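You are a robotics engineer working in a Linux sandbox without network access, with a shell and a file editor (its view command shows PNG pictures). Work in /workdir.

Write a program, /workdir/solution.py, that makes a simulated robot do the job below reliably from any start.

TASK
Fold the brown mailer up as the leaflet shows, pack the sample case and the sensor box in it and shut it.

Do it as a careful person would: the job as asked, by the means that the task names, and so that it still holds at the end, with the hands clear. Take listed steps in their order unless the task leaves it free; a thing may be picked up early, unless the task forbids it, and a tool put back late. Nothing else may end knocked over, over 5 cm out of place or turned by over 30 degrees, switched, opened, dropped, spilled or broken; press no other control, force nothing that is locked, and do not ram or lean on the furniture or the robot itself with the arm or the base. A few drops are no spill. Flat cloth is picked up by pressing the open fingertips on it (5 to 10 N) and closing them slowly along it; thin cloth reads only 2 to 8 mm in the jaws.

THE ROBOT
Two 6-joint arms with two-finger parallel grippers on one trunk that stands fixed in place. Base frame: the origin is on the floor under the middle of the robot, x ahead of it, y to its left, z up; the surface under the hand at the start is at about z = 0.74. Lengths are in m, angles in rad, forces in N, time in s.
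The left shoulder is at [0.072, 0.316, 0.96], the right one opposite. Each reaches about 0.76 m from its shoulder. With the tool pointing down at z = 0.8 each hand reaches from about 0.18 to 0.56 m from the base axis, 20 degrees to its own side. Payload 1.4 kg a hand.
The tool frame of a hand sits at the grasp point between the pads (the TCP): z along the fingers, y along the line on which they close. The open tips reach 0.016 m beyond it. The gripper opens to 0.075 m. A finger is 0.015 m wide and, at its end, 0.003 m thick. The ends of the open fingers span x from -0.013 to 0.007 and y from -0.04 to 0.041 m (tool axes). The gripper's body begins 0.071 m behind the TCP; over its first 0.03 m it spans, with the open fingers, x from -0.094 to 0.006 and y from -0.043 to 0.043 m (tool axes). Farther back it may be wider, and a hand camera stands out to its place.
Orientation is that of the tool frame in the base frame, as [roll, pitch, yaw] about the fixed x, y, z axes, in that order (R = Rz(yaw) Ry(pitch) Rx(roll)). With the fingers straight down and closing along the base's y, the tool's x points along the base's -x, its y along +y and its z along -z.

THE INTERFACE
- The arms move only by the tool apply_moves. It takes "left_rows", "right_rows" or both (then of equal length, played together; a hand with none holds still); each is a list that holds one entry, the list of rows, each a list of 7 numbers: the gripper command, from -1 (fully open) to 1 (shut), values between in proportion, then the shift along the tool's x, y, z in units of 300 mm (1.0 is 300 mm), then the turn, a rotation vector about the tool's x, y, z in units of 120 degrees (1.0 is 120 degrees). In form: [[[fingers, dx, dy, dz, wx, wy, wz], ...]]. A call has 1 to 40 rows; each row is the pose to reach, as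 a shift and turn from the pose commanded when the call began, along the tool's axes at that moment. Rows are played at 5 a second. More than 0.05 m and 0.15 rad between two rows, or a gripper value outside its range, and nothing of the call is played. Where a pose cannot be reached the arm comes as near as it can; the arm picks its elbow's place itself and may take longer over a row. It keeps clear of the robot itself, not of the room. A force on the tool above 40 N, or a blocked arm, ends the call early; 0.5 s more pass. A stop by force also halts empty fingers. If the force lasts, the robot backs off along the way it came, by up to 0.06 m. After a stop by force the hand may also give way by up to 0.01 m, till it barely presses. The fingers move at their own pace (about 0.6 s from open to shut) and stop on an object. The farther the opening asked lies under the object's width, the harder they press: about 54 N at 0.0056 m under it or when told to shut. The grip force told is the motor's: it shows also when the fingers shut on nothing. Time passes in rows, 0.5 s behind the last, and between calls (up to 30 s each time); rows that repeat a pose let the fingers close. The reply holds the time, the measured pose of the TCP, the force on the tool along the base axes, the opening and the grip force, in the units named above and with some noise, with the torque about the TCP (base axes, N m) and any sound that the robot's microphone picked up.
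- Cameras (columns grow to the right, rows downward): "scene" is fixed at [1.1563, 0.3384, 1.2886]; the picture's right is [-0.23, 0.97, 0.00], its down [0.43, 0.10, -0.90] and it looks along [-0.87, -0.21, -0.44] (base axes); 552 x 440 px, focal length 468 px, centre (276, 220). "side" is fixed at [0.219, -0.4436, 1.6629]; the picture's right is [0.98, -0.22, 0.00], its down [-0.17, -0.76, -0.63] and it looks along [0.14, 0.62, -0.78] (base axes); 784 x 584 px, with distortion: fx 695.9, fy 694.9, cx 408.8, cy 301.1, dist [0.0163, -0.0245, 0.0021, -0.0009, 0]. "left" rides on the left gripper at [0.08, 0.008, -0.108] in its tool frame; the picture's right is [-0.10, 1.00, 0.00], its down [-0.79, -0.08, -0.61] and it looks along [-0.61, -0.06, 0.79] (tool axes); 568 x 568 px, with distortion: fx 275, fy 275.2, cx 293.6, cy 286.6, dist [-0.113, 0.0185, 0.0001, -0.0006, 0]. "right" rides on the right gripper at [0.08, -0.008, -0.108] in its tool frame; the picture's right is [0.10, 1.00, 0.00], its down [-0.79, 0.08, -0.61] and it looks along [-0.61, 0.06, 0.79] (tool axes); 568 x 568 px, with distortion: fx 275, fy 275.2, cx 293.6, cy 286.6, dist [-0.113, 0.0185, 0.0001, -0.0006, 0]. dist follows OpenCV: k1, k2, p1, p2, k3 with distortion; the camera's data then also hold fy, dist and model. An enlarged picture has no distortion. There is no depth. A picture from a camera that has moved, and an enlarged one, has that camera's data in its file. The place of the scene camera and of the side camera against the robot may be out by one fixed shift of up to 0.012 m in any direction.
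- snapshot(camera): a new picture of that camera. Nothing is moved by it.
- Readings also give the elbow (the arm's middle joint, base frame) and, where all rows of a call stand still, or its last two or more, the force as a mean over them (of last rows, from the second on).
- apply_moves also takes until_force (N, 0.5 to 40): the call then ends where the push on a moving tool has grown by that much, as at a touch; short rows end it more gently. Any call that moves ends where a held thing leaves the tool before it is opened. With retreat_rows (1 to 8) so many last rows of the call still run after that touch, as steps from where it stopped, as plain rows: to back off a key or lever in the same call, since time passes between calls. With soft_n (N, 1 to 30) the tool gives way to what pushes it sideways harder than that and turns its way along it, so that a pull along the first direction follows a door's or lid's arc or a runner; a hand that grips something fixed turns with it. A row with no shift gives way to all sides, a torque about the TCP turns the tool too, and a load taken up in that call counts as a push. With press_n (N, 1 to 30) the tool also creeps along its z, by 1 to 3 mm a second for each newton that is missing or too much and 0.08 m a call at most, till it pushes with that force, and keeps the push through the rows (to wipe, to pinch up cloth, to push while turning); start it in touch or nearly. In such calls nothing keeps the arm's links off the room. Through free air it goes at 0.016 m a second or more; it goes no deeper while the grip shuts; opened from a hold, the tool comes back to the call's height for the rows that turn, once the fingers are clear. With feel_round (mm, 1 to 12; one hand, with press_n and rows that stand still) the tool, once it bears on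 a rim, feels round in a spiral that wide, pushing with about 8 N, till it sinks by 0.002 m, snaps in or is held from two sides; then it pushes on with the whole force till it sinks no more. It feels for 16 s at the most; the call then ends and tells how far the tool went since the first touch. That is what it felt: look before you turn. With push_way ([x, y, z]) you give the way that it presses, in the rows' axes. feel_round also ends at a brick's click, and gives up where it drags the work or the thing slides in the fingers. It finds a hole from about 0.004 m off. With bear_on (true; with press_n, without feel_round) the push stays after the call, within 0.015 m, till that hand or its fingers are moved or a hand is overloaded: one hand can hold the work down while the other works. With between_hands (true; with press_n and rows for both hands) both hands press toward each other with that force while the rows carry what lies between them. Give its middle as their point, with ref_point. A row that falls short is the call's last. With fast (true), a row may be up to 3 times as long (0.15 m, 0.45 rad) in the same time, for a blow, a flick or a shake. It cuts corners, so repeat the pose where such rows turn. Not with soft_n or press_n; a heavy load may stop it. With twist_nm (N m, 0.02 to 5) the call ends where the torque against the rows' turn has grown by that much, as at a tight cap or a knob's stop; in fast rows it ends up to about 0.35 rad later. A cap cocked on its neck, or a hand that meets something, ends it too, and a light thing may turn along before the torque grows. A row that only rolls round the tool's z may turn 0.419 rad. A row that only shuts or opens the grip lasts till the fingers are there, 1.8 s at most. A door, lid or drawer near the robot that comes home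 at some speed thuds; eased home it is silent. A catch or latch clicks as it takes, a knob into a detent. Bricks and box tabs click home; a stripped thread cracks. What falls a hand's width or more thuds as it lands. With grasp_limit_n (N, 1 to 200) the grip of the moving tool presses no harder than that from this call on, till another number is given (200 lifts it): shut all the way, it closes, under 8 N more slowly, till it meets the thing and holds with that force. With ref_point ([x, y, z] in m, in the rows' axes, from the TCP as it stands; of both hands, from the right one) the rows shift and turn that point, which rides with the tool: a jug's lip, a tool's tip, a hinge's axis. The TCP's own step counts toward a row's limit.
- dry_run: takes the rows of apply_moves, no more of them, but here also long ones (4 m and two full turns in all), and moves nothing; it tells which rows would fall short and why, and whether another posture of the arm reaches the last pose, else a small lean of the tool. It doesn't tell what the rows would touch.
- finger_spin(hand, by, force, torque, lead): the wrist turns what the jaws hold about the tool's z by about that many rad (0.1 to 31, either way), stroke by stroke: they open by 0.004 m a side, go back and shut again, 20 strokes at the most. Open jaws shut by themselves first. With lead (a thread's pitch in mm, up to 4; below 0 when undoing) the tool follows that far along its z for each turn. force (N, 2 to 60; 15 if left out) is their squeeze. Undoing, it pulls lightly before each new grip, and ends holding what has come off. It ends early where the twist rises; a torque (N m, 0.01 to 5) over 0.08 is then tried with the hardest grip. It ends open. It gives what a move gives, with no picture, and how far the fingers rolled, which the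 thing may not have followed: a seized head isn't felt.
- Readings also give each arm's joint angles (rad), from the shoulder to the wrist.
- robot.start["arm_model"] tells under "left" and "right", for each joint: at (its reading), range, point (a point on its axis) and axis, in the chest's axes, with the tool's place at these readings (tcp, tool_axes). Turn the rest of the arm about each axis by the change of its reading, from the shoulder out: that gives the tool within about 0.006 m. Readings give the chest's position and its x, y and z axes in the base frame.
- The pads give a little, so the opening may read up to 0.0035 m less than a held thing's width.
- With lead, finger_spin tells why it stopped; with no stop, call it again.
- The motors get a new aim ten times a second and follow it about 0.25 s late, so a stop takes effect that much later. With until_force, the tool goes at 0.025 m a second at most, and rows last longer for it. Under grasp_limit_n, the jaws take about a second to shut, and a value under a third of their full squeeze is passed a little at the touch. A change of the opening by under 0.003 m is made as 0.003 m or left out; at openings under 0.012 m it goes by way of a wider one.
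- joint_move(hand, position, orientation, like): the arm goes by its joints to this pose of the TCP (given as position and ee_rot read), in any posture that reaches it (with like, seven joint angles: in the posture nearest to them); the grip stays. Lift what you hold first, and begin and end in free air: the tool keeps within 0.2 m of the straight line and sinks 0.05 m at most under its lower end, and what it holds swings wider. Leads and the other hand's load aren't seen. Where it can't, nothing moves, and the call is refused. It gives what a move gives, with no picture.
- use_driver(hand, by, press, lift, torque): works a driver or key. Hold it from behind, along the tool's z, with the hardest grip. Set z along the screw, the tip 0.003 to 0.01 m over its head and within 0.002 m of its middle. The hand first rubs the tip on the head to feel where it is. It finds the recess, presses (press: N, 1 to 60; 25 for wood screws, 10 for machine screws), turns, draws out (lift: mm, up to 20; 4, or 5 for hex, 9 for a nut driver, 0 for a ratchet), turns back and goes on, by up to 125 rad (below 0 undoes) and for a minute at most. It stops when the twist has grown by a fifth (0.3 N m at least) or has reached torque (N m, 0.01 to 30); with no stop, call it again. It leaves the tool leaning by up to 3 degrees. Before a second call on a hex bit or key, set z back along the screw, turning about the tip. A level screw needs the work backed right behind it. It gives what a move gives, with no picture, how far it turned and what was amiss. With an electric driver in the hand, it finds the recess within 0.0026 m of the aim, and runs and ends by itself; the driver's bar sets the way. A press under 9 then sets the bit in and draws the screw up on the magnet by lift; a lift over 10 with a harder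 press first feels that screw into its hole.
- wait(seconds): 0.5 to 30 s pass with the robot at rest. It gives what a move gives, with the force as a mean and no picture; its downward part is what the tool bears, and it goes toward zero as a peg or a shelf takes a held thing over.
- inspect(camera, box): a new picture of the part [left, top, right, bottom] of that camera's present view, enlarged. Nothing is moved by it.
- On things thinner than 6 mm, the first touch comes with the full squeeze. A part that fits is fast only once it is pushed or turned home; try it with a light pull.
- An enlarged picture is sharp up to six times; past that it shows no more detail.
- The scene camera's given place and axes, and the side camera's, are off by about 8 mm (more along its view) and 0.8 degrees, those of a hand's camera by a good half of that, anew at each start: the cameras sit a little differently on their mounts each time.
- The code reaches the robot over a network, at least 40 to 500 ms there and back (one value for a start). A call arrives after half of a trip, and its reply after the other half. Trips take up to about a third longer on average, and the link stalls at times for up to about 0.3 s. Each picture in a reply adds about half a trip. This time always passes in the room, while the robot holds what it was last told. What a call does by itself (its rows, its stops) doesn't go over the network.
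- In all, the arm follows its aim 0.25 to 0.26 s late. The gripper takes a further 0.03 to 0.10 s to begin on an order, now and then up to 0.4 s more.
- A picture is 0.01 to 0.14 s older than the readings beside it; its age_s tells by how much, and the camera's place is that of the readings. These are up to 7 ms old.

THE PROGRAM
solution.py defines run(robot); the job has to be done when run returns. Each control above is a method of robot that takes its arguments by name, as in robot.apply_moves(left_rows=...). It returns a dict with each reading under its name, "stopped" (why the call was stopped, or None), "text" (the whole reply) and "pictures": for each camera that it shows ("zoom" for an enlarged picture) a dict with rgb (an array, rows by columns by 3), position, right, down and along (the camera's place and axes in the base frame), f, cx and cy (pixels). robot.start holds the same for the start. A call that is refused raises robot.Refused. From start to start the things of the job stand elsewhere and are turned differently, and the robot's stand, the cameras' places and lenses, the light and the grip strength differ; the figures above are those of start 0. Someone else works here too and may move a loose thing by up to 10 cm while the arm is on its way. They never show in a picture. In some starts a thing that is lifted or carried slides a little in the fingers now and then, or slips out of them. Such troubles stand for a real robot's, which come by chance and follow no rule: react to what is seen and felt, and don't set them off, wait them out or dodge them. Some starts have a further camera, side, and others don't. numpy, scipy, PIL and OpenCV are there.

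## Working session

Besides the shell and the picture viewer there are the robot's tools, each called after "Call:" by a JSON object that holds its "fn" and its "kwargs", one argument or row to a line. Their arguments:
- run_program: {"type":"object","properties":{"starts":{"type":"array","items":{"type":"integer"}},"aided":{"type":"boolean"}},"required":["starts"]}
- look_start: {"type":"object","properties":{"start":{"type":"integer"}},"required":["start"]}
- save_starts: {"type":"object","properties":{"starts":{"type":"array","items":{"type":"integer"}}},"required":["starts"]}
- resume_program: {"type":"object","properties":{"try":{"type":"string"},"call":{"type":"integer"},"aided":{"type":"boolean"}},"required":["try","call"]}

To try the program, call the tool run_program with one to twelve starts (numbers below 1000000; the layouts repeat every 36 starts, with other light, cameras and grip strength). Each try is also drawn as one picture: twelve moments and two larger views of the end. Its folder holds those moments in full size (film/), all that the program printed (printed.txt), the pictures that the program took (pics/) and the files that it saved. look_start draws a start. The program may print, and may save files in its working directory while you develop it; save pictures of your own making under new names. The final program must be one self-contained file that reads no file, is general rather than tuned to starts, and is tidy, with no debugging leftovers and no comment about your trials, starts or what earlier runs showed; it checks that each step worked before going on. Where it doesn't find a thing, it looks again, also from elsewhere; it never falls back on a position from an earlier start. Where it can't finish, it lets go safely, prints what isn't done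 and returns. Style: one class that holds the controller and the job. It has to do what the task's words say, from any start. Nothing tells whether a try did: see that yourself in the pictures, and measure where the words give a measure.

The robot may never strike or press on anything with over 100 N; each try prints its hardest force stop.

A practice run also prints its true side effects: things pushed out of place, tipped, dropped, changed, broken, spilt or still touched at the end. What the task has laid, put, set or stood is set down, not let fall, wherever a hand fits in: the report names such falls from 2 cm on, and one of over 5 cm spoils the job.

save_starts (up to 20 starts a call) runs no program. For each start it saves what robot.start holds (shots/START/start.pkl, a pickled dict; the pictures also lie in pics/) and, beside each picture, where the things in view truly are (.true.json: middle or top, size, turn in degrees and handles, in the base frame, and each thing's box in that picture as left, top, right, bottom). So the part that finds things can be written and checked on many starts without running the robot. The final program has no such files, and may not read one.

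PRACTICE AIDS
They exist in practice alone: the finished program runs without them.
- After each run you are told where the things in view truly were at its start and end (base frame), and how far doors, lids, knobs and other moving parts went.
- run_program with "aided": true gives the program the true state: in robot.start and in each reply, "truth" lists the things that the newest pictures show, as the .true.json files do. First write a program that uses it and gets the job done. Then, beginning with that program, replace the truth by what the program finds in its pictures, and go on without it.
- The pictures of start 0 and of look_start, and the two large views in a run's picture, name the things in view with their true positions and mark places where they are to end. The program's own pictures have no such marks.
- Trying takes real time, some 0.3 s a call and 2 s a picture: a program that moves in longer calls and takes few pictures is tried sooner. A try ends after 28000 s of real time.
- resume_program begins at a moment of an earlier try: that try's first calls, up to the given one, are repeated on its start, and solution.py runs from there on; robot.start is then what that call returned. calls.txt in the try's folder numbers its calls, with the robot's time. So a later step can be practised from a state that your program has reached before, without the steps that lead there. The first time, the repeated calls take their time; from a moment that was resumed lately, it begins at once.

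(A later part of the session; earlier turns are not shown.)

```bash
cd /workdir; cat src/c_ctl.py
```

```text
# ---------------------------------------------------------------- the robot at work

FLAWS = {RIGHT: slice(0, 34), LEFT: slice(34, 68)}
SCENE = slice(68, 68 + SCENE_SIZE)
TOWARD_ROBOT = -Y
NO_PUSH = np.zeros(3)
MOST_TORQUE, MOST_GIVE = 11.0, 138.0
NUDGED, SHOVED = np.array([4, 4, 1.5]), np.array([20, 20, 5])


class Packer:
    """Drives the two arms, tracks the mailer through the hand cameras and does the job."""

    def __init__(self, robot):
        self.robot, self.reply = robot, robot.start
        self.state = np.r_[FLAW_MEAN, FLAW_MEAN, np.zeros(SCENE_SIZE)]
        self.cov = np.diag(np.r_[FLAW_SPREAD, FLAW_SPREAD, np.full(SCENE_SIZE, 0.01)] ** 2)
        self.sent = {s: self.read_pose(s) for s in SIDES}
        self.mount = {s: np.linalg.inv(self.sent[s]) @ mounted(self.reply['pictures'][NAME[s]]) for s in SIDES}
        self.motors = {s: self.read_joints(s) for s in SIDES}
        self.gap = {s: self.read_gap(s) for s in SIDES}
        self.heading = {s: np.zeros(6) for s in SIDES}
        self.push = {s: NO_PUSH for s in SIDES}
        self.trim = {s: np.zeros(3) for s in SIDES}
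        self.adrift, self.locked, self.grey, self.heard, self.lid_down = set(), set(), {}, '', False
        self.load, self.caution = None, 4
        for item in ITEMS:
            self.forget(item)
        for s in SIDES:
            # Whatever its flaws, an arm reads true to a few mm in the middle of its range.
            q = inverse(s, pose(lean(-X), (420, -275 * s, 150)))
            self.learn(s, lambda flaws: actual(s, flaws, q, np.zeros(6), NO_PUSH)[:3, 3],
                       (419, -274 * s, 150), (2, 2, 1.5))

    # ------------------------------------------------------------ readings and what is believed

    def read_pose(self, s):
        roll, pitch, yaw = self.reply[NAME[s] + '_ee_rot']
        return pose(spin(yaw * Z) @ spin(pitch * Y) @ spin(roll * X),
                    1000 * np.array(self.reply[NAME[s] + '_position']) - TABLE * Z)

    def read_joints(self, s):
        return np.delete(self.reply[NAME[s] + '_joint angles'], 2)

    def read_gap(self, s):
        return np.clip(1000 * self.reply[NAME[s] + '_finger_gap'], 0, OPEN)

    def stance(self, s):
        """An arm's joint readings, the way that they last went, and the hand's push."""
        q = self.read_joints(s)
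        return q, np.tanh((inverse(s, self.sent[s]) - q) / 0.004), self.push[s]

    def tool(self, s):
        """Where the tool is."""
        return actual(s, self.state[FLAWS[s]], *self.stance(s))

    def aim(self, s):
        """Where the tool is meant to be."""
        return pose(p=-self.trim[s]) @ actual(s, self.state[FLAWS[s]], self.motors[s], self.heading[s], self.push[s])

    def joints(self, s):
        """The joint angles that the arm is truly meant to have."""
        return inverse(s, self.aim(s))

    def fingertip(self, s):
        """Where the point between the fingertips is, in the mailer's frame."""
        return carried(np.linalg.inv(self.box) @ self.tool(s), TIP)

    def lag(self, s):
        """How far the fingertips are from where they are meant to be, in the mailer's axes."""
        return self.fingertip(s) - carried(np.linalg.inv(self.box) @ self.aim(s), TIP)

    def camera(self, picture, flaws=None):
        """Where the camera was when it took a picture."""
        s = picture['hand']
        flaws = self.state[FLAWS[s]] if flaws is None else flaws
        return actual(s, flaws, *picture['stance']) @ stepped(self.mount[s], flaws[28:])

    @property
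    def scene(self):
        return self.state[SCENE]

    @property
    def box(self):
        return planar(*self.scene[:3])

    def value(self, name):
        return self.scene[SLOT[name]].copy()

    def believe(self, name, value, spread):
        """Start afresh on a hinge angle or a thing's place."""
        index = np.atleast_1d(np.arange(len(self.state))[SCENE][SLOT[name]])
        self.cov[index] = self.cov[:, index] = 0
        self.state[index], self.cov[index, index] = value, np.square(spread)

    def doubt(self, name, spread):
        index = np.arange(len(self.state))[SCENE][SLOT[name]]
        self.cov[index, index] += np.square(spread)

    def expect(self, angles, spread=7):
        for name, angle in angles.items():
            self.believe(name, angle, spread)

    def forget(self, item):
        self.believe(item, (-2000, 0, 0, -2000), 0.01)

    # ------------------------------------------------------------ moving

    def readings(self, s, T, heading=np.zeros(6), push=NO_PUSH):
        """The joint readings at which the tool truly has pose T."""
        asked = T
        for _ in range(2):
            q = inverse(s, asked)
            asked = forward(s, q)[0] @ np.linalg.inv(actual(s, self.state[FLAWS[s]], q, heading, push)) @ T
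        return inverse(s, asked)

    def bearable(self, s, T, push):
        """As much of a push as the motors may give at a tool pose, and the pose that they must aim at for it."""
        q = inverse(s, T)
        _, points, axes = forward(s, q)
        torque = torques(points, axes, T[:3, 3], push)
        give = np.linalg.norm(np.cross(axes, T[:3, 3] - points).T @ (torque / STIFFNESS))
        share = 1 / max(1, abs(torque).max() / MOST_TORQUE, give / MOST_GIVE)
        return share * push, forward(s, q + share * torque / STIFFNESS)[0]

    def spare(self, ways):
        """Least room that the hands have at their waypoints: to the joints' limits, the robot and each other.

        It is reckoned both for the arms as they truly stand and as the robot, which guards itself, reads them.
        """
        least = np.inf
        for posture, caution in ((inverse, 0), (self.readings, self.caution)):
            arms = {s: [] for s in SIDES}
            for s, way in ways.items():
                for T, gap in way:
                    q = posture(s, T)
                    arms[s].append(balls(s, q, gap))
                    least = min(least, 300 * leeway(q), from_body(s, arms[s][-1]) - caution)
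                    if least < 0:
                        return least
            least = min([least, *itertools.starmap(from_arm, itertools.product(*arms.values()))])
        return least

    def room(self, s, T, gap):
        """Least room between an arm at a tool pose and the rest of the robot, as it stands and as it reads."""
        rooms = []
        for q, other in ((inverse(s, T), self.joints(-s)), (self.readings(s, T), self.motors[-s])):
            arm = balls(s, q, gap)
            rooms += from_body(s, arm), from_arm(arm, balls(-s, other, self.gap[-s]))
        return min(rooms)

    def reachable(self, s, T, gap, slack=12):
        return self.spare({s: [(T, gap)]}) > slack and self.room(s, T, gap) > 14

    def choose(self, variants, ways, enough=24):
        """The first variant whose waypoints have room enough, else the roomiest, else None."""
        best, most = None, 6
        for variant in variants:
            spare = self.spare(ways(variant))
            if spare > most:
                best, most = variant, spare
            if most > enough:
                break
        self.note('choose',most) if most<15 and best is not None and self.tell else 0
        return best

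    def clearance(self, s, way, panels):
        """Least room between an arm at some waypoints and some panels."""
        poses, index = placed(self.scene), [BODIES.index(name) for name in panels]
        return min(from_things(balls(s, inverse(s, T), gap), poses)[index].min() for T, gap in way)

    def headroom(self, s, T, gap):
        """Least room between an arm at a tool pose and anything known."""
        arm = balls(s, inverse(s, T), gap)
        return min(self.room(s, T, gap), (arm[:, 2] - arm[:, 3]).min(), from_things(arm, placed(self.scene)).min())

    def move(self, ways, push=None, step=20, turn=5, hold=1, late=False, again=True, **options):
        """Lead the hands through their waypoints (tool pose, gap), `step` mm and `turn` degrees a row at most.

        The joints are soft, so each row is sent ahead of its pose by the joints' friction and by
        what makes the hand push with the force (N, in the mailer's axes) given for it. The push builds
        up at once, or else late on the way. A stop makes both hands go slack; if it came when they were
        there already, and not from a knock, they push again, more gently.
        """
        count, here = max(map(len, ways.values())), {s: self.aim(s) for s in ways}
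        paths = {s: [] for s in ways}
        for k in range(count):
            goals = {s: way[min(k, len(way) - 1)] for s, way in ways.items()}
            legs = {s: between(here[s], goals[s][0]) for s in ways}
            n = int(max(max(np.linalg.norm(d[:3]) / step, np.degrees(np.linalg.norm(d[3:])) / turn)
                        for d in legs.values())) + 1
            for s, (T, gap) in goals.items():
                paths[s] += [(stepped(here[s], legs[s] * j / n), gap) for j in range(1, n + 1)]
                here[s] = T
        rows = {s: [] for s in ways}
        for s, path in paths.items():
            before = self.push[s]
            after = self.box[:3, :3] @ push[s] if push and push.get(s) is not None else before
            after, _ = self.bearable(s, path[-1][0], after)
            for k, (T, gap) in enumerate(path + path[-1:] * hold):
                share = ((k + 1) / len(path)) ** 3 if late else (k + 1) / min(3, len(path) + hold)
                self.push[s] = before + (after - before) * min(1, share)
                T = forward(s, limited(inverse(s, pose(p=self.trim[s]) @ T)))[0]
                q = limited(self.readings(s, T, self.heading[s], self.push[s]))
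                self.heading[s] = np.clip(self.heading[s] + (q - self.motors[s]) / 0.004, -1, 1)
                self.motors[s] = q
                nominal, points, axes = forward(s, q)
                q = q + self.heading[s] * FRICTION + torques(points, axes, nominal[:3, 3], self.push[s]) / STIFFNESS
                rows[s].append((forward(s, limited(q, 0.008))[0], gap))
        try:
            self.play(rows, options)
        except RuntimeError as mishap:
            ends = {s: ways.get(s, [self.by(s)])[-1:] for s in SIDES}
            gentler = {s: 0.85 * self.push[s] @ self.box[:3, :3] for s in SIDES}
            harmless = 'blocked' in str(mishap) or any(np.linalg.norm(self.push[s]) > 20 for s in ways)
            there = all(np.linalg.norm(self.lag(s)) < 18 for s in SIDES) and not self.adrift
            self.note('STOPPED',harmless,there,*[self.lag(s) for s in SIDES])
            self.motors, self.push = {s: self.read_joints(s) for s in SIDES}, dict.fromkeys(SIDES, NO_PUSH)
            if not (again and harmless and there):
                raise
            self.move(ends, gentler, hold=4, again=False)

    def slack(self, s):
        """Whether a hand that was sent far beyond what it presses on has stopped pressing."""
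        return (np.linalg.norm(self.push[s]) > 17 and np.linalg.norm(self.reply[NAME[s] + '_force']) < 10
                and np.linalg.norm(between(self.sent[s], self.read_pose(s))[:3]) > 60)

    def play(self, rows, options):
        """Send poses as rows, split as the robot asks.

        A call ends where the fingers come off something, or where the hand that only holds the work down is
        overloaded. That makes both hands go slack; they then go on, the overloaded one more gently.
        """
        rows, still = {s: list(way) for s, way in rows.items()}, set(SIDES) - set(rows)
        while rows[min(rows)]:
            here, batch, done = dict(self.sent), {s: [] for s in rows}, []
            for k in range(len(rows[min(rows)])):
                legs = {s: between(here[s], way[k][0]) for s, way in rows.items()}
                n = int(max(max(np.linalg.norm(d[:3]) / 48, np.linalg.norm(d[3:]) / 0.145) for d in legs.values())) + 1
                if len(done) + n > 40:
                    break
                done += [k] * (n - 1) + [k + 1]
                for s, way in rows.items():
                    for j in range(1, n + 1):
                        d = between(self.sent[s], stepped(here[s], legs[s] * j / n))
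                        batch[s].append(np.r_[1 - 2 * way[k][1] / OPEN, d[:3] / 300, d[3:] / np.radians(120)].tolist())
                    here[s] = way[k][0]
            self.reply = self.robot.apply_moves(**{NAME[s] + '_rows': [batch[s]] for s in rows}, **options)
            text, stopped = self.reply['text'], self.reply['stopped']
            self.heard += ''.join(re.findall('heard:.*', text))
            self.caution = min(self.caution + 4 * ('would meet the robot' in text), 16)
            row = re.search(r'stopped in row (\d+)', text)
            played = max(1, done[min(int(row[1]), len(done)) - 1]) if stopped and row else done[-1]
            for s, way in rows.items():
                self.sent[s], self.gap[s] = here[s], way[played - 1][1]
                del way[:min(played, len(way) - 1) if stopped else played]
                if f'{NAME[s]} hand out of reach' in text:
                    self.adrift.add(s)
            options = {}
            if not stopped and any(map(self.slack, SIDES)):
                stopped, self.adrift = 'it gave way', set(SIDES)
            if stopped:
                wanted, self.sent = self.sent, {s: self.read_pose(s) for s in SIDES}
                overloaded = [s for s in still if f'({NAME[s]} hand)' in stopped and np.linalg.norm(self.push[s]) > 16]
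                if not overloaded and 'left the tool' not in text:
                    raise RuntimeError('a hand met something: ' + stopped)
                for s in overloaded:
                    self.note('EASED',NAME[s])
                    self.push[s], rows[s] = 0.8 * self.push[s], []
                    wanted[s] = stepped(self.sent[s], 0.8 * between(self.sent[s], wanted[s]))
                rows = {s: rows.get(s) or [(wanted[s], self.gap[s])] * len(rows[-s]) for s in SIDES}

    def go(self, s, *way, push=None, **options):
        self.move({s: way}, {s: push}, **options)

    def at(self, point, R, gap, tip=TIP):
        """The waypoint that has the tool's point `tip` at a point of the mailer's frame, with the tool's axes R."""
        return self.box @ pose(R, np.asarray(point, float) - R @ tip), gap

    def pinching(self, panel, angles, point, way, camera, gap=0, back=0):
        """The waypoint with the fingertips either side of a point of a panel, the fingers along `way` in its plane."""
        T = folded(panel, angles)
        R = T[:3, :3] @ frame((*way, 0), (*camera, 0))
        return self.at(carried(T, (*point, CARD / 2)) - back * R[:, 2], R, gap)

    def shifted(self, waypoint, shift, back=0):
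        """A waypoint shifted in the mailer's axes, and drawn back along the fingers."""
        return pose(p=self.box[:3, :3] @ shift) @ waypoint[0] @ pose(p=-back * Z), waypoint[1]

    def by(self, s, shift=(0, 0, 0), gap=None, back=0):
        return self.shifted((self.aim(s), self.gap[s] if gap is None else gap), shift, back)

    def settle(self, s, axes=(1, 1, 1), most=8):
        """Make up for what friction has left of the way to the present waypoint."""
        for _ in range(3):
            lag, waypoint = self.lag(s) * axes, self.by(s)
            if np.linalg.norm(lag) > 1.3:
                self.trim[s] = np.clip(self.trim[s] - self.box[:3, :3] @ lag, -most, most)
                self.go(s, waypoint, hold=2)

    def press(self, s, push, hold=3):
        self.go(s, self.by(s), push=push, hold=hold)

    def grip(self, s, gap, hold=3, push=None, **options):
        self.go(s, self.by(s, gap=gap), push=push, hold=hold, **options)

    def route(self, s, goal, gap):
        """Waypoints along the roomiest short way to a pose, and the room that it lacks."""
        def room(T, early):
            return min(self.headroom(s, T, width) for width in {gap, self.gap[s] if early else gap})

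        def lack(T, early):
            return min(18, *[least + np.linalg.norm(T[:3, 3] - p) / 6 for p, least in ends]) - room(T, early)

        def moved(T, up, off=0):
            T = pose(p=up * Z + off * unit(T[:3, 3] - carried(self.box, (0, 100, 40)))) @ T
            return T if leeway(limited(inverse(s, T))) > 0 else rest

        start, rest, tried = self.aim(s), self.rest(s)[0], []
        ends = [(T[:3, 3], room(T, T is start) - 2) for T in (start, goal)]
        detours = [[moved(start, *shift), moved(goal, *shift)] for shift in ((60, 0), (10, 45), (130, 0))]
        for vias in ([], [moved(start, 50)], [moved(goal, 50)], *detours,
                     [rest], [moved(start, 70), rest, moved(goal, 70)]):
            stops = [limited(inverse(s, T), 0.03) for T in (start, *vias, goal)]
            path = [(forward(s, q)[0], gap) for a, b in zip(stops[:-1], stops[1:])
                    for q in np.linspace(a, b, int(abs((b - a) * [15, 15, 15, 11, 11, 9]).max()) + 2)[1:]]
            tried.append((path, max(0, *[lack(T, k < 4) for k, (T, _) in enumerate(path)])))
            if not tried[-1][1]:
                break
        self.note('VIA',NAME[s],[round(t[1]) for t in tried]) if len(tried)>5 else 0
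        return min(tried, key=lambda entry: entry[1])

    def travel(self, s, waypoint, *then, step=45, **options):
        """Go through free air to a waypoint, and straight on through any further ones."""
        self.trim[s] = np.zeros(3)
        self.go(s, *self.route(s, *waypoint)[0][:-1], waypoint, *then, push=NO_PUSH, step=step, turn=8, **options)
        if s in self.adrift or np.linalg.norm(self.lag(s)) > 18:
            self.aim_anew(s)

    def aim_anew(self, s):
        """After a pose that it could not reach, tell the robot outright where the hand belongs."""
        R, p = self.sent[s][:3, :3], self.sent[s][:3, 3]
        angles = np.arctan2(R[2, 1], R[2, 2]), -np.arcsin(R[2, 0]), np.arctan2(R[1, 0], R[0, 0])
        try:
            self.reply = self.robot.joint_move(hand=NAME[s], position=((p + TABLE * Z) / 1000).tolist(),
                                               orientation=list(map(float, angles)))
            self.adrift.discard(s)
        except self.robot.Refused:
            self.sent[s] = self.read_pose(s)

    def approach(self, goals):
        """Take both hands through free air to their waypoints, one after the other."""
        def room(s):
            return self.room(s, *goals[s])

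        first = max(SIDES, key=room)
        if room(first) < 20:
            self.retire(-first)
        for s in (first, -first):
            self.travel(s, goals[s])

    def viewpoint(self, s, eye, target, roll=0, gap=OPEN):
        """The waypoint at which the hand's camera is at `eye` and has `target` in the free part of its picture."""
        sight = np.subtract(target, eye)
        R = frame(sight, about(Z, roll) @ ((SHOULDER[s] - eye) * [1, 1, 0])) @ about(Y, 12)
        return pose(R, eye - R @ self.mount[s][:3, 3]), gap

    def rest(self, s, gap=OPEN):
        return self.viewpoint(s, np.array([290, -330 * s, 330]), (390, -190 * s, 0), gap=gap)

    def retire(self, s):
        self.travel(s, self.rest(s, self.gap[s]))

    # ------------------------------------------------------------ looking

    def shoot(self, s):
        """A picture from a hand's camera, with the arms masked out."""
        picture = dict(self.robot.snapshot(camera=NAME[s])['pictures'][NAME[s]], hand=s, stance=self.stance(s))
        if s not in self.grey:
            light = picture['rgb'][::3, ::3].reshape(-1, 3) + 40.0
            self.grey[s] = np.median(np.log(light[:, :2] / light[:, 1:]), 0).astype('f4')
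        arms = [balls(t, inverse(t, self.tool(t)), self.read_gap(t)) for t in SIDES]
        develop(picture, self.camera(picture), np.vstack([*arms, BEAM_BALLS]), self.grey[s])
        colours(picture, self.camera(picture))
        return picture

    def views(self, pictures):
        return [(picture, self.camera(picture)) for picture in pictures]

    def sensitivity(self, s, measure):
        """How a measure, given as a function of one arm's flaws, changes with the whole state."""
        flaws, slope = self.state[FLAWS[s]], np.zeros((len(measure(self.state[FLAWS[s]])), len(self.state)))
        slope[:, FLAWS[s]] = np.transpose([(measure(flaws + d) - measure(flaws - d)) / (2 * d.sum())
                                           for d in np.diag(FLAW_SPREAD / 10)])
        return slope

    def learn(self, s, measure, seen, noise):
        """Take up a measure of one arm's flaws, unless it is too far from what was expected."""
        slope, surprise = self.sensitivity(s, measure), seen - measure(self.state[FLAWS[s]])
        spread = slope @ self.cov @ slope.T + np.diag(np.square(noise))
        if surprise @ np.linalg.solve(spread, surprise) > 25:
            return False
        gain = self.cov @ np.linalg.solve(spread, slope).T
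        self.state += gain @ surprise
        self.cov -= gain @ spread @ gain.T
        return True

    def uncertainty(self, picture):
        """How a picture's camera and the scene depend on the state, and their covariance."""
        camera = self.camera(picture)
        slope = self.sensitivity(picture['hand'], lambda flaws: between(camera, self.camera(picture, flaws)))
        slope = np.vstack([slope, np.eye(len(self.state))[SCENE]])
        wobble = np.r_[[0.8] * 3, [0.004] * 3, np.zeros(SCENE_SIZE)] * (1 + np.linalg.norm(picture['stance'][2]) / 8)
        return slope, slope @ self.cov @ slope.T + np.diag(wobble ** 2)

    def guessed(self, angles, scene=None):
        scene = (self.scene if scene is None else scene).copy()
        scene[[SLOT[name] for name in angles]] = list(angles.values())
        return scene

    @property
    def loose_folds(self):
        return [guesses for guesses in FOLDS if not self.locked & set(guesses[0])]

    def outlined(self, views, place):
        """Starting from a place, move and fold the mailer till its silhouette fits; gives the fit and the scene."""
        def merit(scene):
            return likeness(views, scene) - abs(scene - self.scene)[3:].sum() / 10

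        scene = np.r_[place, self.scene[3:]]
        for size in (8, 6, 4, 2):
            for guesses in self.loose_folds:
                scene = max(scene, *[self.guessed(guess, scene) for guess in guesses], key=merit)
            for step in np.eye(SCENE_SIZE)[:3] * [[size], [size], [size / 2]]:
                scene = max((scene + k * step for k in range(-3, 4)), key=merit)
        return merit(scene), scene

    def refold(self, pictures, places):
        """Find the mailer near one of some places by its silhouette, then each loose fold by its edges as well."""
        def fitted(guess):
            scene = self.guessed(guess)
            scores, changes, *_ = zip(*[fit(picture, camera, scene, doubt) for picture, camera, doubt in best])
            index = [0, 1, 2, *[SLOT[name] for name in guess]]
            scene[index] += np.mean(changes, 0)[6:][index]
            return sum(scores) + likeness(views, scene), scene

        views = self.views(pictures)
        self.state[SCENE] = max((self.outlined(views, place) for place in places), key=by_score)[1]
        self.expect({name: self.value(name) for name in HINGES if name not in self.locked}, 6)
        self.believe('mailer', self.value('mailer'), SHOVED / 2)
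        self.believe('tilt', self.value('tilt'), 2)
        best = [(picture, self.camera(picture), self.uncertainty(picture)[1])
                for picture in self.clearest(pictures, self.box)[:3]]
        for guesses in self.loose_folds:
            least = likeness(views, self.scene) - 15
            rivals = [guess for guess in guesses if likeness(views, self.guessed(guess)) > least]
            kept, scene = fitted({name: self.value(name) for name in guesses[0]})
            self.state[SCENE] = max([(kept + 3, scene), *map(fitted, rivals)], key=by_score)[1]
        if self.value('tilt') < 8:
            self.believe('tilt', 0, 0.01)

    def look(self, s, *guesses, picture=None):
        """Fit the scene to a new picture, starting from each guess at some angles, and take up what it tells.

        Gives for each body the share of its edges found, or None where too little of it was in view.
        """
        def fitted(guess, moved):
            scene, wider = self.guessed(guess), doubt.copy()
            wider[6:9, 6:9] += moved * np.diag(np.square(SHOVED))
            score, *result = fit(picture, camera, scene, wider)
            return score - moved * (4 + 0.1 * abs(score)), guess, moved, scene, wider, *result

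        picture = picture or self.shoot(s)
        loose = [name for name in HINGES if (25 if name[0] in ('ridge', 'inner') else 10) < self.value(name) < 82]
        for name in loose:
            self.doubt(name, 4)
        camera, (slope, doubt) = self.camera(picture), self.uncertainty(picture)
        best = max(itertools.starmap(fitted, itertools.product(guesses or [{}], (False, True))), key=by_score)
        for name in loose:
            part = np.array([name in lineage(body) for body in BODIES])
            if best[-2][part].sum() > 8 and best[-2][part] @ best[-1][part] < 0.45 * best[-2][part].sum():
                score, guess, moved, scene, *_ = best
                others = [fitted({**guess, name: scene[SLOT[name]] + turn}, moved) for turn in (-28, -14, 14, 28)]
                best = max([best, *[other for other in others if other[0] > score + 4
                                    and other[-2][part] @ other[-1][part] > 0.6 * max(other[-2][part].sum(), 8)]],
                           key=by_score)
        _, _, moved, scene, doubt, change, left, shown, quality = best
        found = shown @ quality / max(shown.sum(), 1)
        if found > 0.44:
            self.doubt('mailer', moved * SHOVED)
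            gain = self.cov @ np.linalg.solve(doubt, slope).T
            self.state[SCENE] = scene
            self.state += gain @ change
            self.cov -= gain @ (doubt - left) @ gain.T
            self.cov = (self.cov + self.cov.T) / 2
        seen = {name: share if amount > 6 and found > 0.44 else None
                for name, amount, share in zip(BODIES, shown, quality)}
        seen['mailer'] = shown[:len(PANELS)] @ quality[:len(PANELS)] / max(shown[:len(PANELS)].sum(), 25)
        return seen

    def find_fingertips(self, s, pictures):
        """Learn how the camera sits on the hand, if each open fingertip shows at the same spot in two pictures."""
        def expected(flaws):
            return pixels(pictures[0], stepped(self.mount[s], flaws[28:]), tips).ravel()

        tips, found = np.array([[6, finger * (self.read_gap(s) / 2 + 1.2), 15.7] for finger in SIDES]), []
        for uv in expected(self.state[FLAWS[s]]).reshape(2, 2):
            sights = [seen for picture in pictures if (seen := apex(picture, uv)) is not None]
            found += [(a + b) / 2 for a, b in itertools.combinations(sights, 2) if np.linalg.norm(a - b) < 1.2][:1]
        return len(found) == 2 and self.learn(s, expected, np.ravel(found), [0.5] * 4)
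```

```bash
cd /workdir; cat src/b_see.py
```

```text
# ---------------------------------------------------------------- seeing

def project(picture, points):
    """Pixels of points given in the camera's frame; what lies behind or far aside falls outside the picture."""
    xy = points[..., :2] / np.maximum(points[..., 2:], 1e-3)
    x, y = xy[..., 0], xy[..., 1]
    k1, k2, p1, p2, _ = picture.get('dist', [0] * 5)
    r2 = np.minimum(x * x + y * y, 4)
    scale = 1 + r2 * (k1 + r2 * k2) + 2 * (p1 * y + p2 * x)
    return np.stack([picture['f'] * (x * scale + p2 * r2) + picture['cx'],
                     picture.get('fy', picture['f']) * (y * scale + p1 * r2) + picture['cy']], -1)


def mounted(picture):
    """The camera's pose as the motors read it."""
    return pose(frame(picture['along'], picture['right']), 1000 * np.array(picture['position']) - TABLE * Z)


def pixels(picture, camera, points):
    return project(picture, (points - camera[:3, 3]) @ camera[:3, :3])


def sample(image, uv, border=0):
    uv = np.clip(uv, -99, 9999).astype('f4').reshape(len(uv), -1, 2), uv.shape[:-1]
    values = cv2.remap(image, uv[0], None, cv2.INTER_LINEAR, borderValue=border)
    return values.reshape(uv[1] + image.shape[2:])


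def develop(picture, camera, arms, grey):
    """Add to a picture what is read from it: colours, where it shows card, and where no arm hides the view."""
    picture['light'] = cv2.GaussianBlur(picture['rgb'].astype('f4'), (0, 0), 0.7) + 40
    smooth = cv2.GaussianBlur(picture['light'], (0, 0), 1.0)
    picture['tint'] = tint = np.log(smooth[..., [0, 1]] / smooth[..., [1, 2]]) - grey
    glare = (smooth[..., 0] > 285) & (smooth[..., 2] < 270)
    tint[glare, 0] = np.maximum(tint[glare, 0], 0.03)
    picture['card'] = np.clip((tint.sum(2) - 0.1) / 0.08, 0, 1) * (tint.min(2) > 0.02).astype('f4')
    rows, columns = (size // 3 for size in tint.shape[:2])
    lens = np.array([[picture['f'], 0, picture['cx']], [0, picture['fy'], picture['cy']], [0, 0, 1]])
    uv = (grid(range(rows), range(columns))[:, None, ::-1] + 0.5) * tint.shape[0] / rows - 0.5
    xy = cv2.undistortPoints(uv, lens, np.array(picture['dist'], float))[:, 0]
    sights, radii = (arms[:, :3] - camera[:3, 3]) @ camera[:3, :3], arms[:, 3] * 1.1 + 3.5
    tangents = (sights ** 2).sum(1) - radii ** 2
    hidden = unit(np.c_[xy, np.ones(len(xy))]) @ sights[tangents > 0].T > np.sqrt(tangents[tangents > 0])
    picture['clear'] = cv2.resize(1 - hidden.any(1).reshape(rows, columns).astype('f4'), tint.shape[1::-1])
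    votes = picture['clear'] * (picture['card'] - 0.5)
    picture['votes'] = cv2.resize(votes, None, fx=0.25, fy=0.25, interpolation=cv2.INTER_AREA)


def likeness(views, scene):
    """By how much the part of the mailer's silhouette that lies on card outweighs the rest, in some views."""
    corners, total = np.vstack([carried(T, face) for T, face in zip(placed(scene), FACES)]), 0
    for picture, camera in views:
        covered, points = np.zeros(picture['votes'].shape, 'u1'), (corners - camera[:3, 3]) @ camera[:3, :3]
        uv, first = (project(picture, points) - 1.5).clip(-9e3, 9e3).astype('i4'), 0
        for last in itertools.accumulate(map(len, FACES)):
            if points[first:last, 2].min() > 60:
                cv2.fillPoly(covered, [uv[first:last]], 1, shift=2)
            first = last
        total += picture['votes'][covered > 0].sum()
    return total / 6


def cast(poses, eye, points):
    """For rays from the eye through points: the share of the way to the first face hit, and that face's normal."""
    normals = PLANES[..., :3] @ poses[:, :3, :3].transpose(0, 2, 1)
    height = ((eye - poses[:, None, :3, 3]) * normals).sum(2) + PLANES[..., 3]
    rate = (normals.astype('f4') @ (points - eye).T.astype('f4')) + np.float32(1e-9)
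    share = -height.astype('f4')[..., None] / rate
    enter = np.where(rate < 0, share, 0)
    first = enter.max(1)
    first[(first >= np.where(rate > 0, share, np.inf).min(1)) | (first <= 0)] = 99
    body, ray = first.argmin(0), np.arange(len(points))
    return first[body, ray], normals[body, enter[body, :, ray].argmax(1)], body


def edge_points(edges, poses, shift=0):
    T = poses[edges[:, 0].astype(int)]
    return np.einsum('nij,nj->ni', T[:, :3, :3], edges[:, 1:4] + shift) + T[:, :3, 3]


def visible(picture, camera, scene):
    """The edge points that should show: their rows, pixels, normals, weights, and on which side no card lies."""
    poses, eye = placed(scene), camera[:3, 3]
    points = edge_points(EDGES, poses)
    keep = sample(picture['clear'], pixels(picture, camera, points)) > 0.99
    edges, points = EDGES[keep], points[keep]
    keep = (1 - cast(poses, eye, points)[0]) * np.linalg.norm(points - eye, axis=1) < 1.0
    edges, points = edges[keep], points[keep]
    uv = pixels(picture, camera, points)
    way, across = (edge_points(edges, poses, offset) - points for offset in (edges[:, 4:7], edges[:, 7:] * Z))
    along = pixels(picture, camera, points + way) - uv
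    normal = unit(along + 1e-9) @ [[0, 1], [-1, 0]]
    aside = unit(np.cross(points - eye, way))
    aside *= 4 / ((pixels(picture, camera, points + aside) - uv) * normal).sum(1)[:, None]
    (near, face, body), (far, other, second) = cast(poses, eye, points - aside), cast(poses, eye, points + aside)
    rise = ((near[:, None] * (points - aside - eye) - far[:, None] * (points + aside - eye)) * face).sum(1)
    differ = ((face * other).sum(1) < 0.93) | (abs(rise) > 5) | (np.maximum(near, far) == 99)
    band = abs(((pixels(picture, camera, points + across) - uv) * normal).sum(1))
    keep = differ & (np.minimum(near, far) < 99) & ((((points - eye) * across).sum(1) > 0) | (band > 4))
    bare = ((far == 99) | (second >= len(PANELS))) * 1 - ((near == 99) | (body >= len(PANELS)))
    weight = np.minimum(np.linalg.norm(along, axis=1) / 1.5, 1.5)
    return edges[keep], uv[keep], normal[keep], weight[keep], bare[keep]


def steps_across(picture, edges, uv, normal, bare, reach):
    """Strength and exact offset of the brightness steps along each edge point's normal."""
    offsets = np.arange(-reach - 5, reach + 6)
    line = uv[:, None] + offsets[:, None] * normal[:, None]
    along = (normal @ [[0, 2], [-2, 0]])[:, None]
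    light = sum(sample(picture['light'], line + k * along, (40,) * 3) for k in (-1, 0, 1))
    card, clear = sample(picture['card'], line), sample(picture['clear'], line)
    step = np.linalg.norm((light[:, 2:] - light[:, :-2]) / (light[:, 2:] + light[:, :-2]), axis=2)
    before, here, after = step[:, 3:-5], step[:, 4:-4], step[:, 5:-3]
    strength = np.maximum(here - 0.02, 0) / (here + 0.04) * ((here >= before) & (here > after))
    strength *= np.minimum(clear[:, 2:-8], clear[:, 8:-2]) > 0.99
    low, high, bare = card[:, :-10], card[:, 10:], bare[:, None]
    inside, outside = np.where(bare > 0, low, high), np.where(bare > 0, high, low)
    fits = np.where(bare, np.maximum(inside, card[:, 5:-5]) * (1 - 0.6 * outside), 0.8 * np.maximum(low, high))
    strength *= np.where(edges[:, :1] < len(PANELS), fits, 1)
    exact = offsets[5:-5] + np.clip((before - after) / (2 * (before + after - 2 * here) - 1e-9), -0.5, 0.5)
    return strength.astype('f4'), exact.astype('f4')


def align(slope, weight, strength, exact, starts, blurs, spent):
    """Pull many starts onto the steps found, coarse to fine; slope is pixels per unit of spread."""
    reach, rows, size = strength.shape[1] // 2, np.arange(len(slope)), slope.shape[1]
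    squares = (slope[:, :, None] * slope[:, None]).reshape(len(slope), -1).astype('f4')

    def blurred(table, blur):
        return cv2.GaussianBlur(table, (0, 1), blur, borderType=cv2.BORDER_CONSTANT) * blur * 2.507

    def cells(z):
        return rows, np.clip(np.rint(z @ slope.T).astype(int) + reach, 0, 2 * reach)

    z = starts
    for blur in blurs:
        mass = blurred(strength, blur) + 1e-6
        goal, trust = blurred(strength * exact, blur) / mass, weight[:, None] * mass / (mass + 0.3) / (1 + blur ** 2)
        for _ in range(2):
            at = cells(z)
            information = (trust[at].astype('f4') @ squares).reshape(-1, size, size) + np.eye(size)
            z = np.linalg.solve(information, ((trust[at] * goal[at]) @ slope - spent)[..., None])[..., 0]
    return z, np.minimum(mass[cells(z)], 0.8), information


def fit(picture, camera, scene, doubt):
    """Fit the scene's edges to a picture.

    The unknowns are a step of the camera and a change of the scene, with covariance `doubt`.
    Gives a score, the change, its covariance, and for each body how much of it showed and how well.
    """
    root, rng = np.linalg.cholesky(doubt), np.random.default_rng(0)
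    z = np.zeros(len(doubt))
    for tries, blurs in ((96, (6, 3, 1.5)), (32, (3, 1.5)), (1, (1.5, 1.1))):
        change = root @ z
        edges, uv, normal, weight, bare = visible(picture, stepped(camera, change[:6]), scene + change[6:])
        if len(edges) < 20:
            return -1e3, 0 * z, doubt, np.zeros(len(BODIES)), np.zeros(len(BODIES))
        points, slope = edge_points(edges, placed(scene + change[6:])), []
        for k, nudge in enumerate(np.diag(np.sqrt(np.diag(doubt)) * 1e-2)):
            moved = edge_points(edges, placed(scene + (change + nudge)[6:])) if k >= 6 else points
            shifted = pixels(picture, stepped(camera, (change + nudge)[:6]), moved)
            slope.append(((shifted - uv) * normal).sum(1) / nudge[k])
        slope = np.transpose(slope) @ root
        reach = int(np.clip(3 * np.percentile(np.linalg.norm(slope, axis=1), 95), 10, 70)) if tries > 1 else 8
        strength, exact = steps_across(picture, edges, uv, normal, bare, reach)
        starts = rng.normal(size=(tries, len(z))) * np.linspace(0, 1.5, tries)[:, None]
        if tries < 96:
            starts *= rng.random(starts.shape) < 0.15
        step, match, information = align(slope, weight, strength, exact, starts, blurs, z)
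        score = (match - 0.25) @ weight - 0.5 * ((z + step) ** 2).sum(1)
        best = score.argmax()
        z = z + step[best]
    body = edges[:, 0].astype(int)
    weight = weight * np.where((bare == 0) & (body < len(PANELS)), 0.3, 1)
    shown = np.bincount(body, weight, len(BODIES))
    found = match[0] > np.where(body < len(PANELS), 0.2, 0.25)
    quality = np.bincount(body, weight * found, len(BODIES)) / np.maximum(shown, 1e-6)
    return score[0], root @ z, root @ np.linalg.solve(information[0], root.T), shown, quality


def colours(picture, camera):
    """Add maps (0 to 1) of the colours that the items have, bright ones judged against the table."""
    red_green, green_blue = picture['tint'].transpose(2, 0, 1)
    light, card = picture['light'].mean(2), picture['card']
    spots = pixels(picture, camera, grid(range(300, 660, 15), range(-380, 460, 15), [0]))
    bare = sample(light, spots)[(sample(picture['clear'], spots) > 0.99) & (sample(card, spots) < 0.1)]
    bright = np.clip((light / (np.median(bare) if len(bare) > 20 else 120) - 1.3) / 0.15, 0, 1)
    maps = {'white': bright * (1 - card) * (red_green + green_blue > -0.15),
            'blue': (-red_green - green_blue - 0.15) / 0.1, 'red': (red_green - np.maximum(green_blue, 0) - 0.15) / 0.1,
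            'green': (np.minimum(-red_green, 2 * green_blue + 0.03) - 0.03) / 0.05}
    picture.update({name: np.clip(image, 0, 1).astype('f4') for name, image in maps.items()})


def shade(views, colour, points):
    """How much of a colour the views show at the points, and how many views show each."""
    found = seen = 0
    for picture, camera in views:
        uv = pixels(picture, camera, points)
        clear = sample(picture['clear'], uv)
        found, seen = found + clear * sample(picture[colour], uv), seen + clear
    return found, seen


TABLE_CELLS = grid(range(100, 900, 8), range(-720, 720, 8), [0]).reshape(100, 180, 3)


def table_cell(points):
    return (points[..., 1::-1] - TABLE_CELLS[0, 0, 1::-1]) / 8


def table_map(views, blank_pose):
    """For each cell, how far it lies inside the free table top; the blank and small things do not count."""
    (white, seen), (card, _) = (shade(views, colour, TABLE_CELLS) for colour in ('white', 'card'))
    covered = np.zeros(seen.shape, 'u1')
    cv2.fillConvexPoly(covered, cv2.convexHull(np.rint(table_cell(carried(blank_pose, OUTLINE))).astype('i4')), 1)
    card = card * (1 - cv2.dilate(covered, np.ones((9, 9), 'u1')))
    beyond = cv2.morphologyEx((white + card > 0.4 * seen - 0.01).astype('u1'), cv2.MORPH_CLOSE, np.ones((3, 3), 'u1'))
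    _, labels, stats, _ = cv2.connectedComponentsWithStats(beyond)
    beyond &= stats[labels, cv2.CC_STAT_AREA] > 220
    return 8 * cv2.distanceTransform(1 - beyond, cv2.DIST_L2, 5)


def marks(thing, scene):
    """Points of a thing with the colour they should show (weight above 0) or should not."""
    if thing == 'sample case':
        rim = np.vstack([grid((-54, 0, 54), (-22, 22), [15]), grid((-54, 0, 54), (-14, 14), [15])])
        return [(rim, 'blue', 0.6), (grid((15, 30, 45), (-12, 12), [19]), 'red', 0.4)]
    if thing == 'sensor box':
        ring = np.vstack([grid((-40, 0, 40), (-48, 48), [0]), grid((-76, 76), (-20, 20), [0])])
        return [(grid(range(-44, 45, 22), (-19, -8, 3), [20]), 'white', 0.7),
                (grid(range(-44, 45, 22), (13, 19), [20]), 'green', 0.5), (ring, 'white', -0.7)]
    if thing == 'blank':
        points = grid(range(-270, 271, 36), range(-160, 360, 36), [CARD / 2])
        off = np.array([from_things(np.r_[point, 0][None], placed(0 * scene))[:len(PANELS)].min() for point in points])
        return [(points[off <= 0], 'card', 1), (points[(off > 15) & (off < 60)], 'card', -1)]
    angles = {name: scene[SLOT[name]] for name in HINGES}
    points = []
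    for name, (_, _, _, outline) in PANELS.items():
        corners = cv2.convexHull(np.array(outline, 'f4'))[:, 0]
        corners = corners - 7 * unit(corners - corners.mean(0))
        points.extend(carried(folded(name, angles), np.c_[corners, np.full(len(corners), CARD / 2)]))
    return [(np.array(points), 'card', 1)]


def hunt(views, marked, middle, spread, table=None):
    """The x, y and yaw within `spread` of `middle` at which the marks fit the views best, and how well."""
    def score(places):
        cos, sin = polar(places[:, 2:])
        total = 0 if table is None else np.minimum(sample(table, table_cell(places[:, :2])) / 20 - 1, 0)
        for points, colour, weight in marked:
            x, y, z = points.T
            world = np.stack([places[:, :1] + cos * x - sin * y, places[:, 1:2] + sin * x + cos * y, z + 0 * cos], -1)
            found, seen = shade(views, colour, world.astype('f4'))
            total = total + weight * ((found + 0.03) / (seen + 0.1)).mean(1)
        return total

    rng = np.random.default_rng(0)
    places = middle + rng.uniform(-1, 1, (8000, 3)) * spread
    for size in (16, 9, 5, 2.5):
        best = places[np.argsort(-score(places))[:int(6 * size)]]
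        scatter = rng.normal(size=(25 * len(best), 3)) * [size, size, size / 2]
        places = np.vstack([best, np.repeat(best, 25, 0) + scatter])
    scores = score(places)
    return places[scores.argmax()], scores.max()


def apex(picture, uv):
    """Pixel of the fingertip that is expected near uv, if it stands out against card."""
    left, top = np.rint(uv).astype(int) - 32
    window = cv2.resize(picture['rgb'][top:top + 76, left:left + 64, 0], None, fx=4, fy=4,
                        interpolation=cv2.INTER_CUBIC)
    dark, light = np.percentile(window, [3, 75])
    _, labels = cv2.connectedComponents((window < (dark + light) / 2).astype('u1'))
    if light - dark < 70 or not labels[-1].any():
        return None
    finger = labels == np.bincount(labels[-1])[1:].argmax() + 1
    first = np.argmax(finger.sum(1) > 6)
    widths = finger[first:first + 48].sum(1) / 4
    if first == 0 or len(widths) < 48 or not (5 < widths[16] < 12 and 12 < widths[47] < 22):
        return None
    return np.array([left + (np.nonzero(finger[first:first + 8])[1].mean() + 0.5) / 4 - 0.5, top + first / 4 - 0.5])
```

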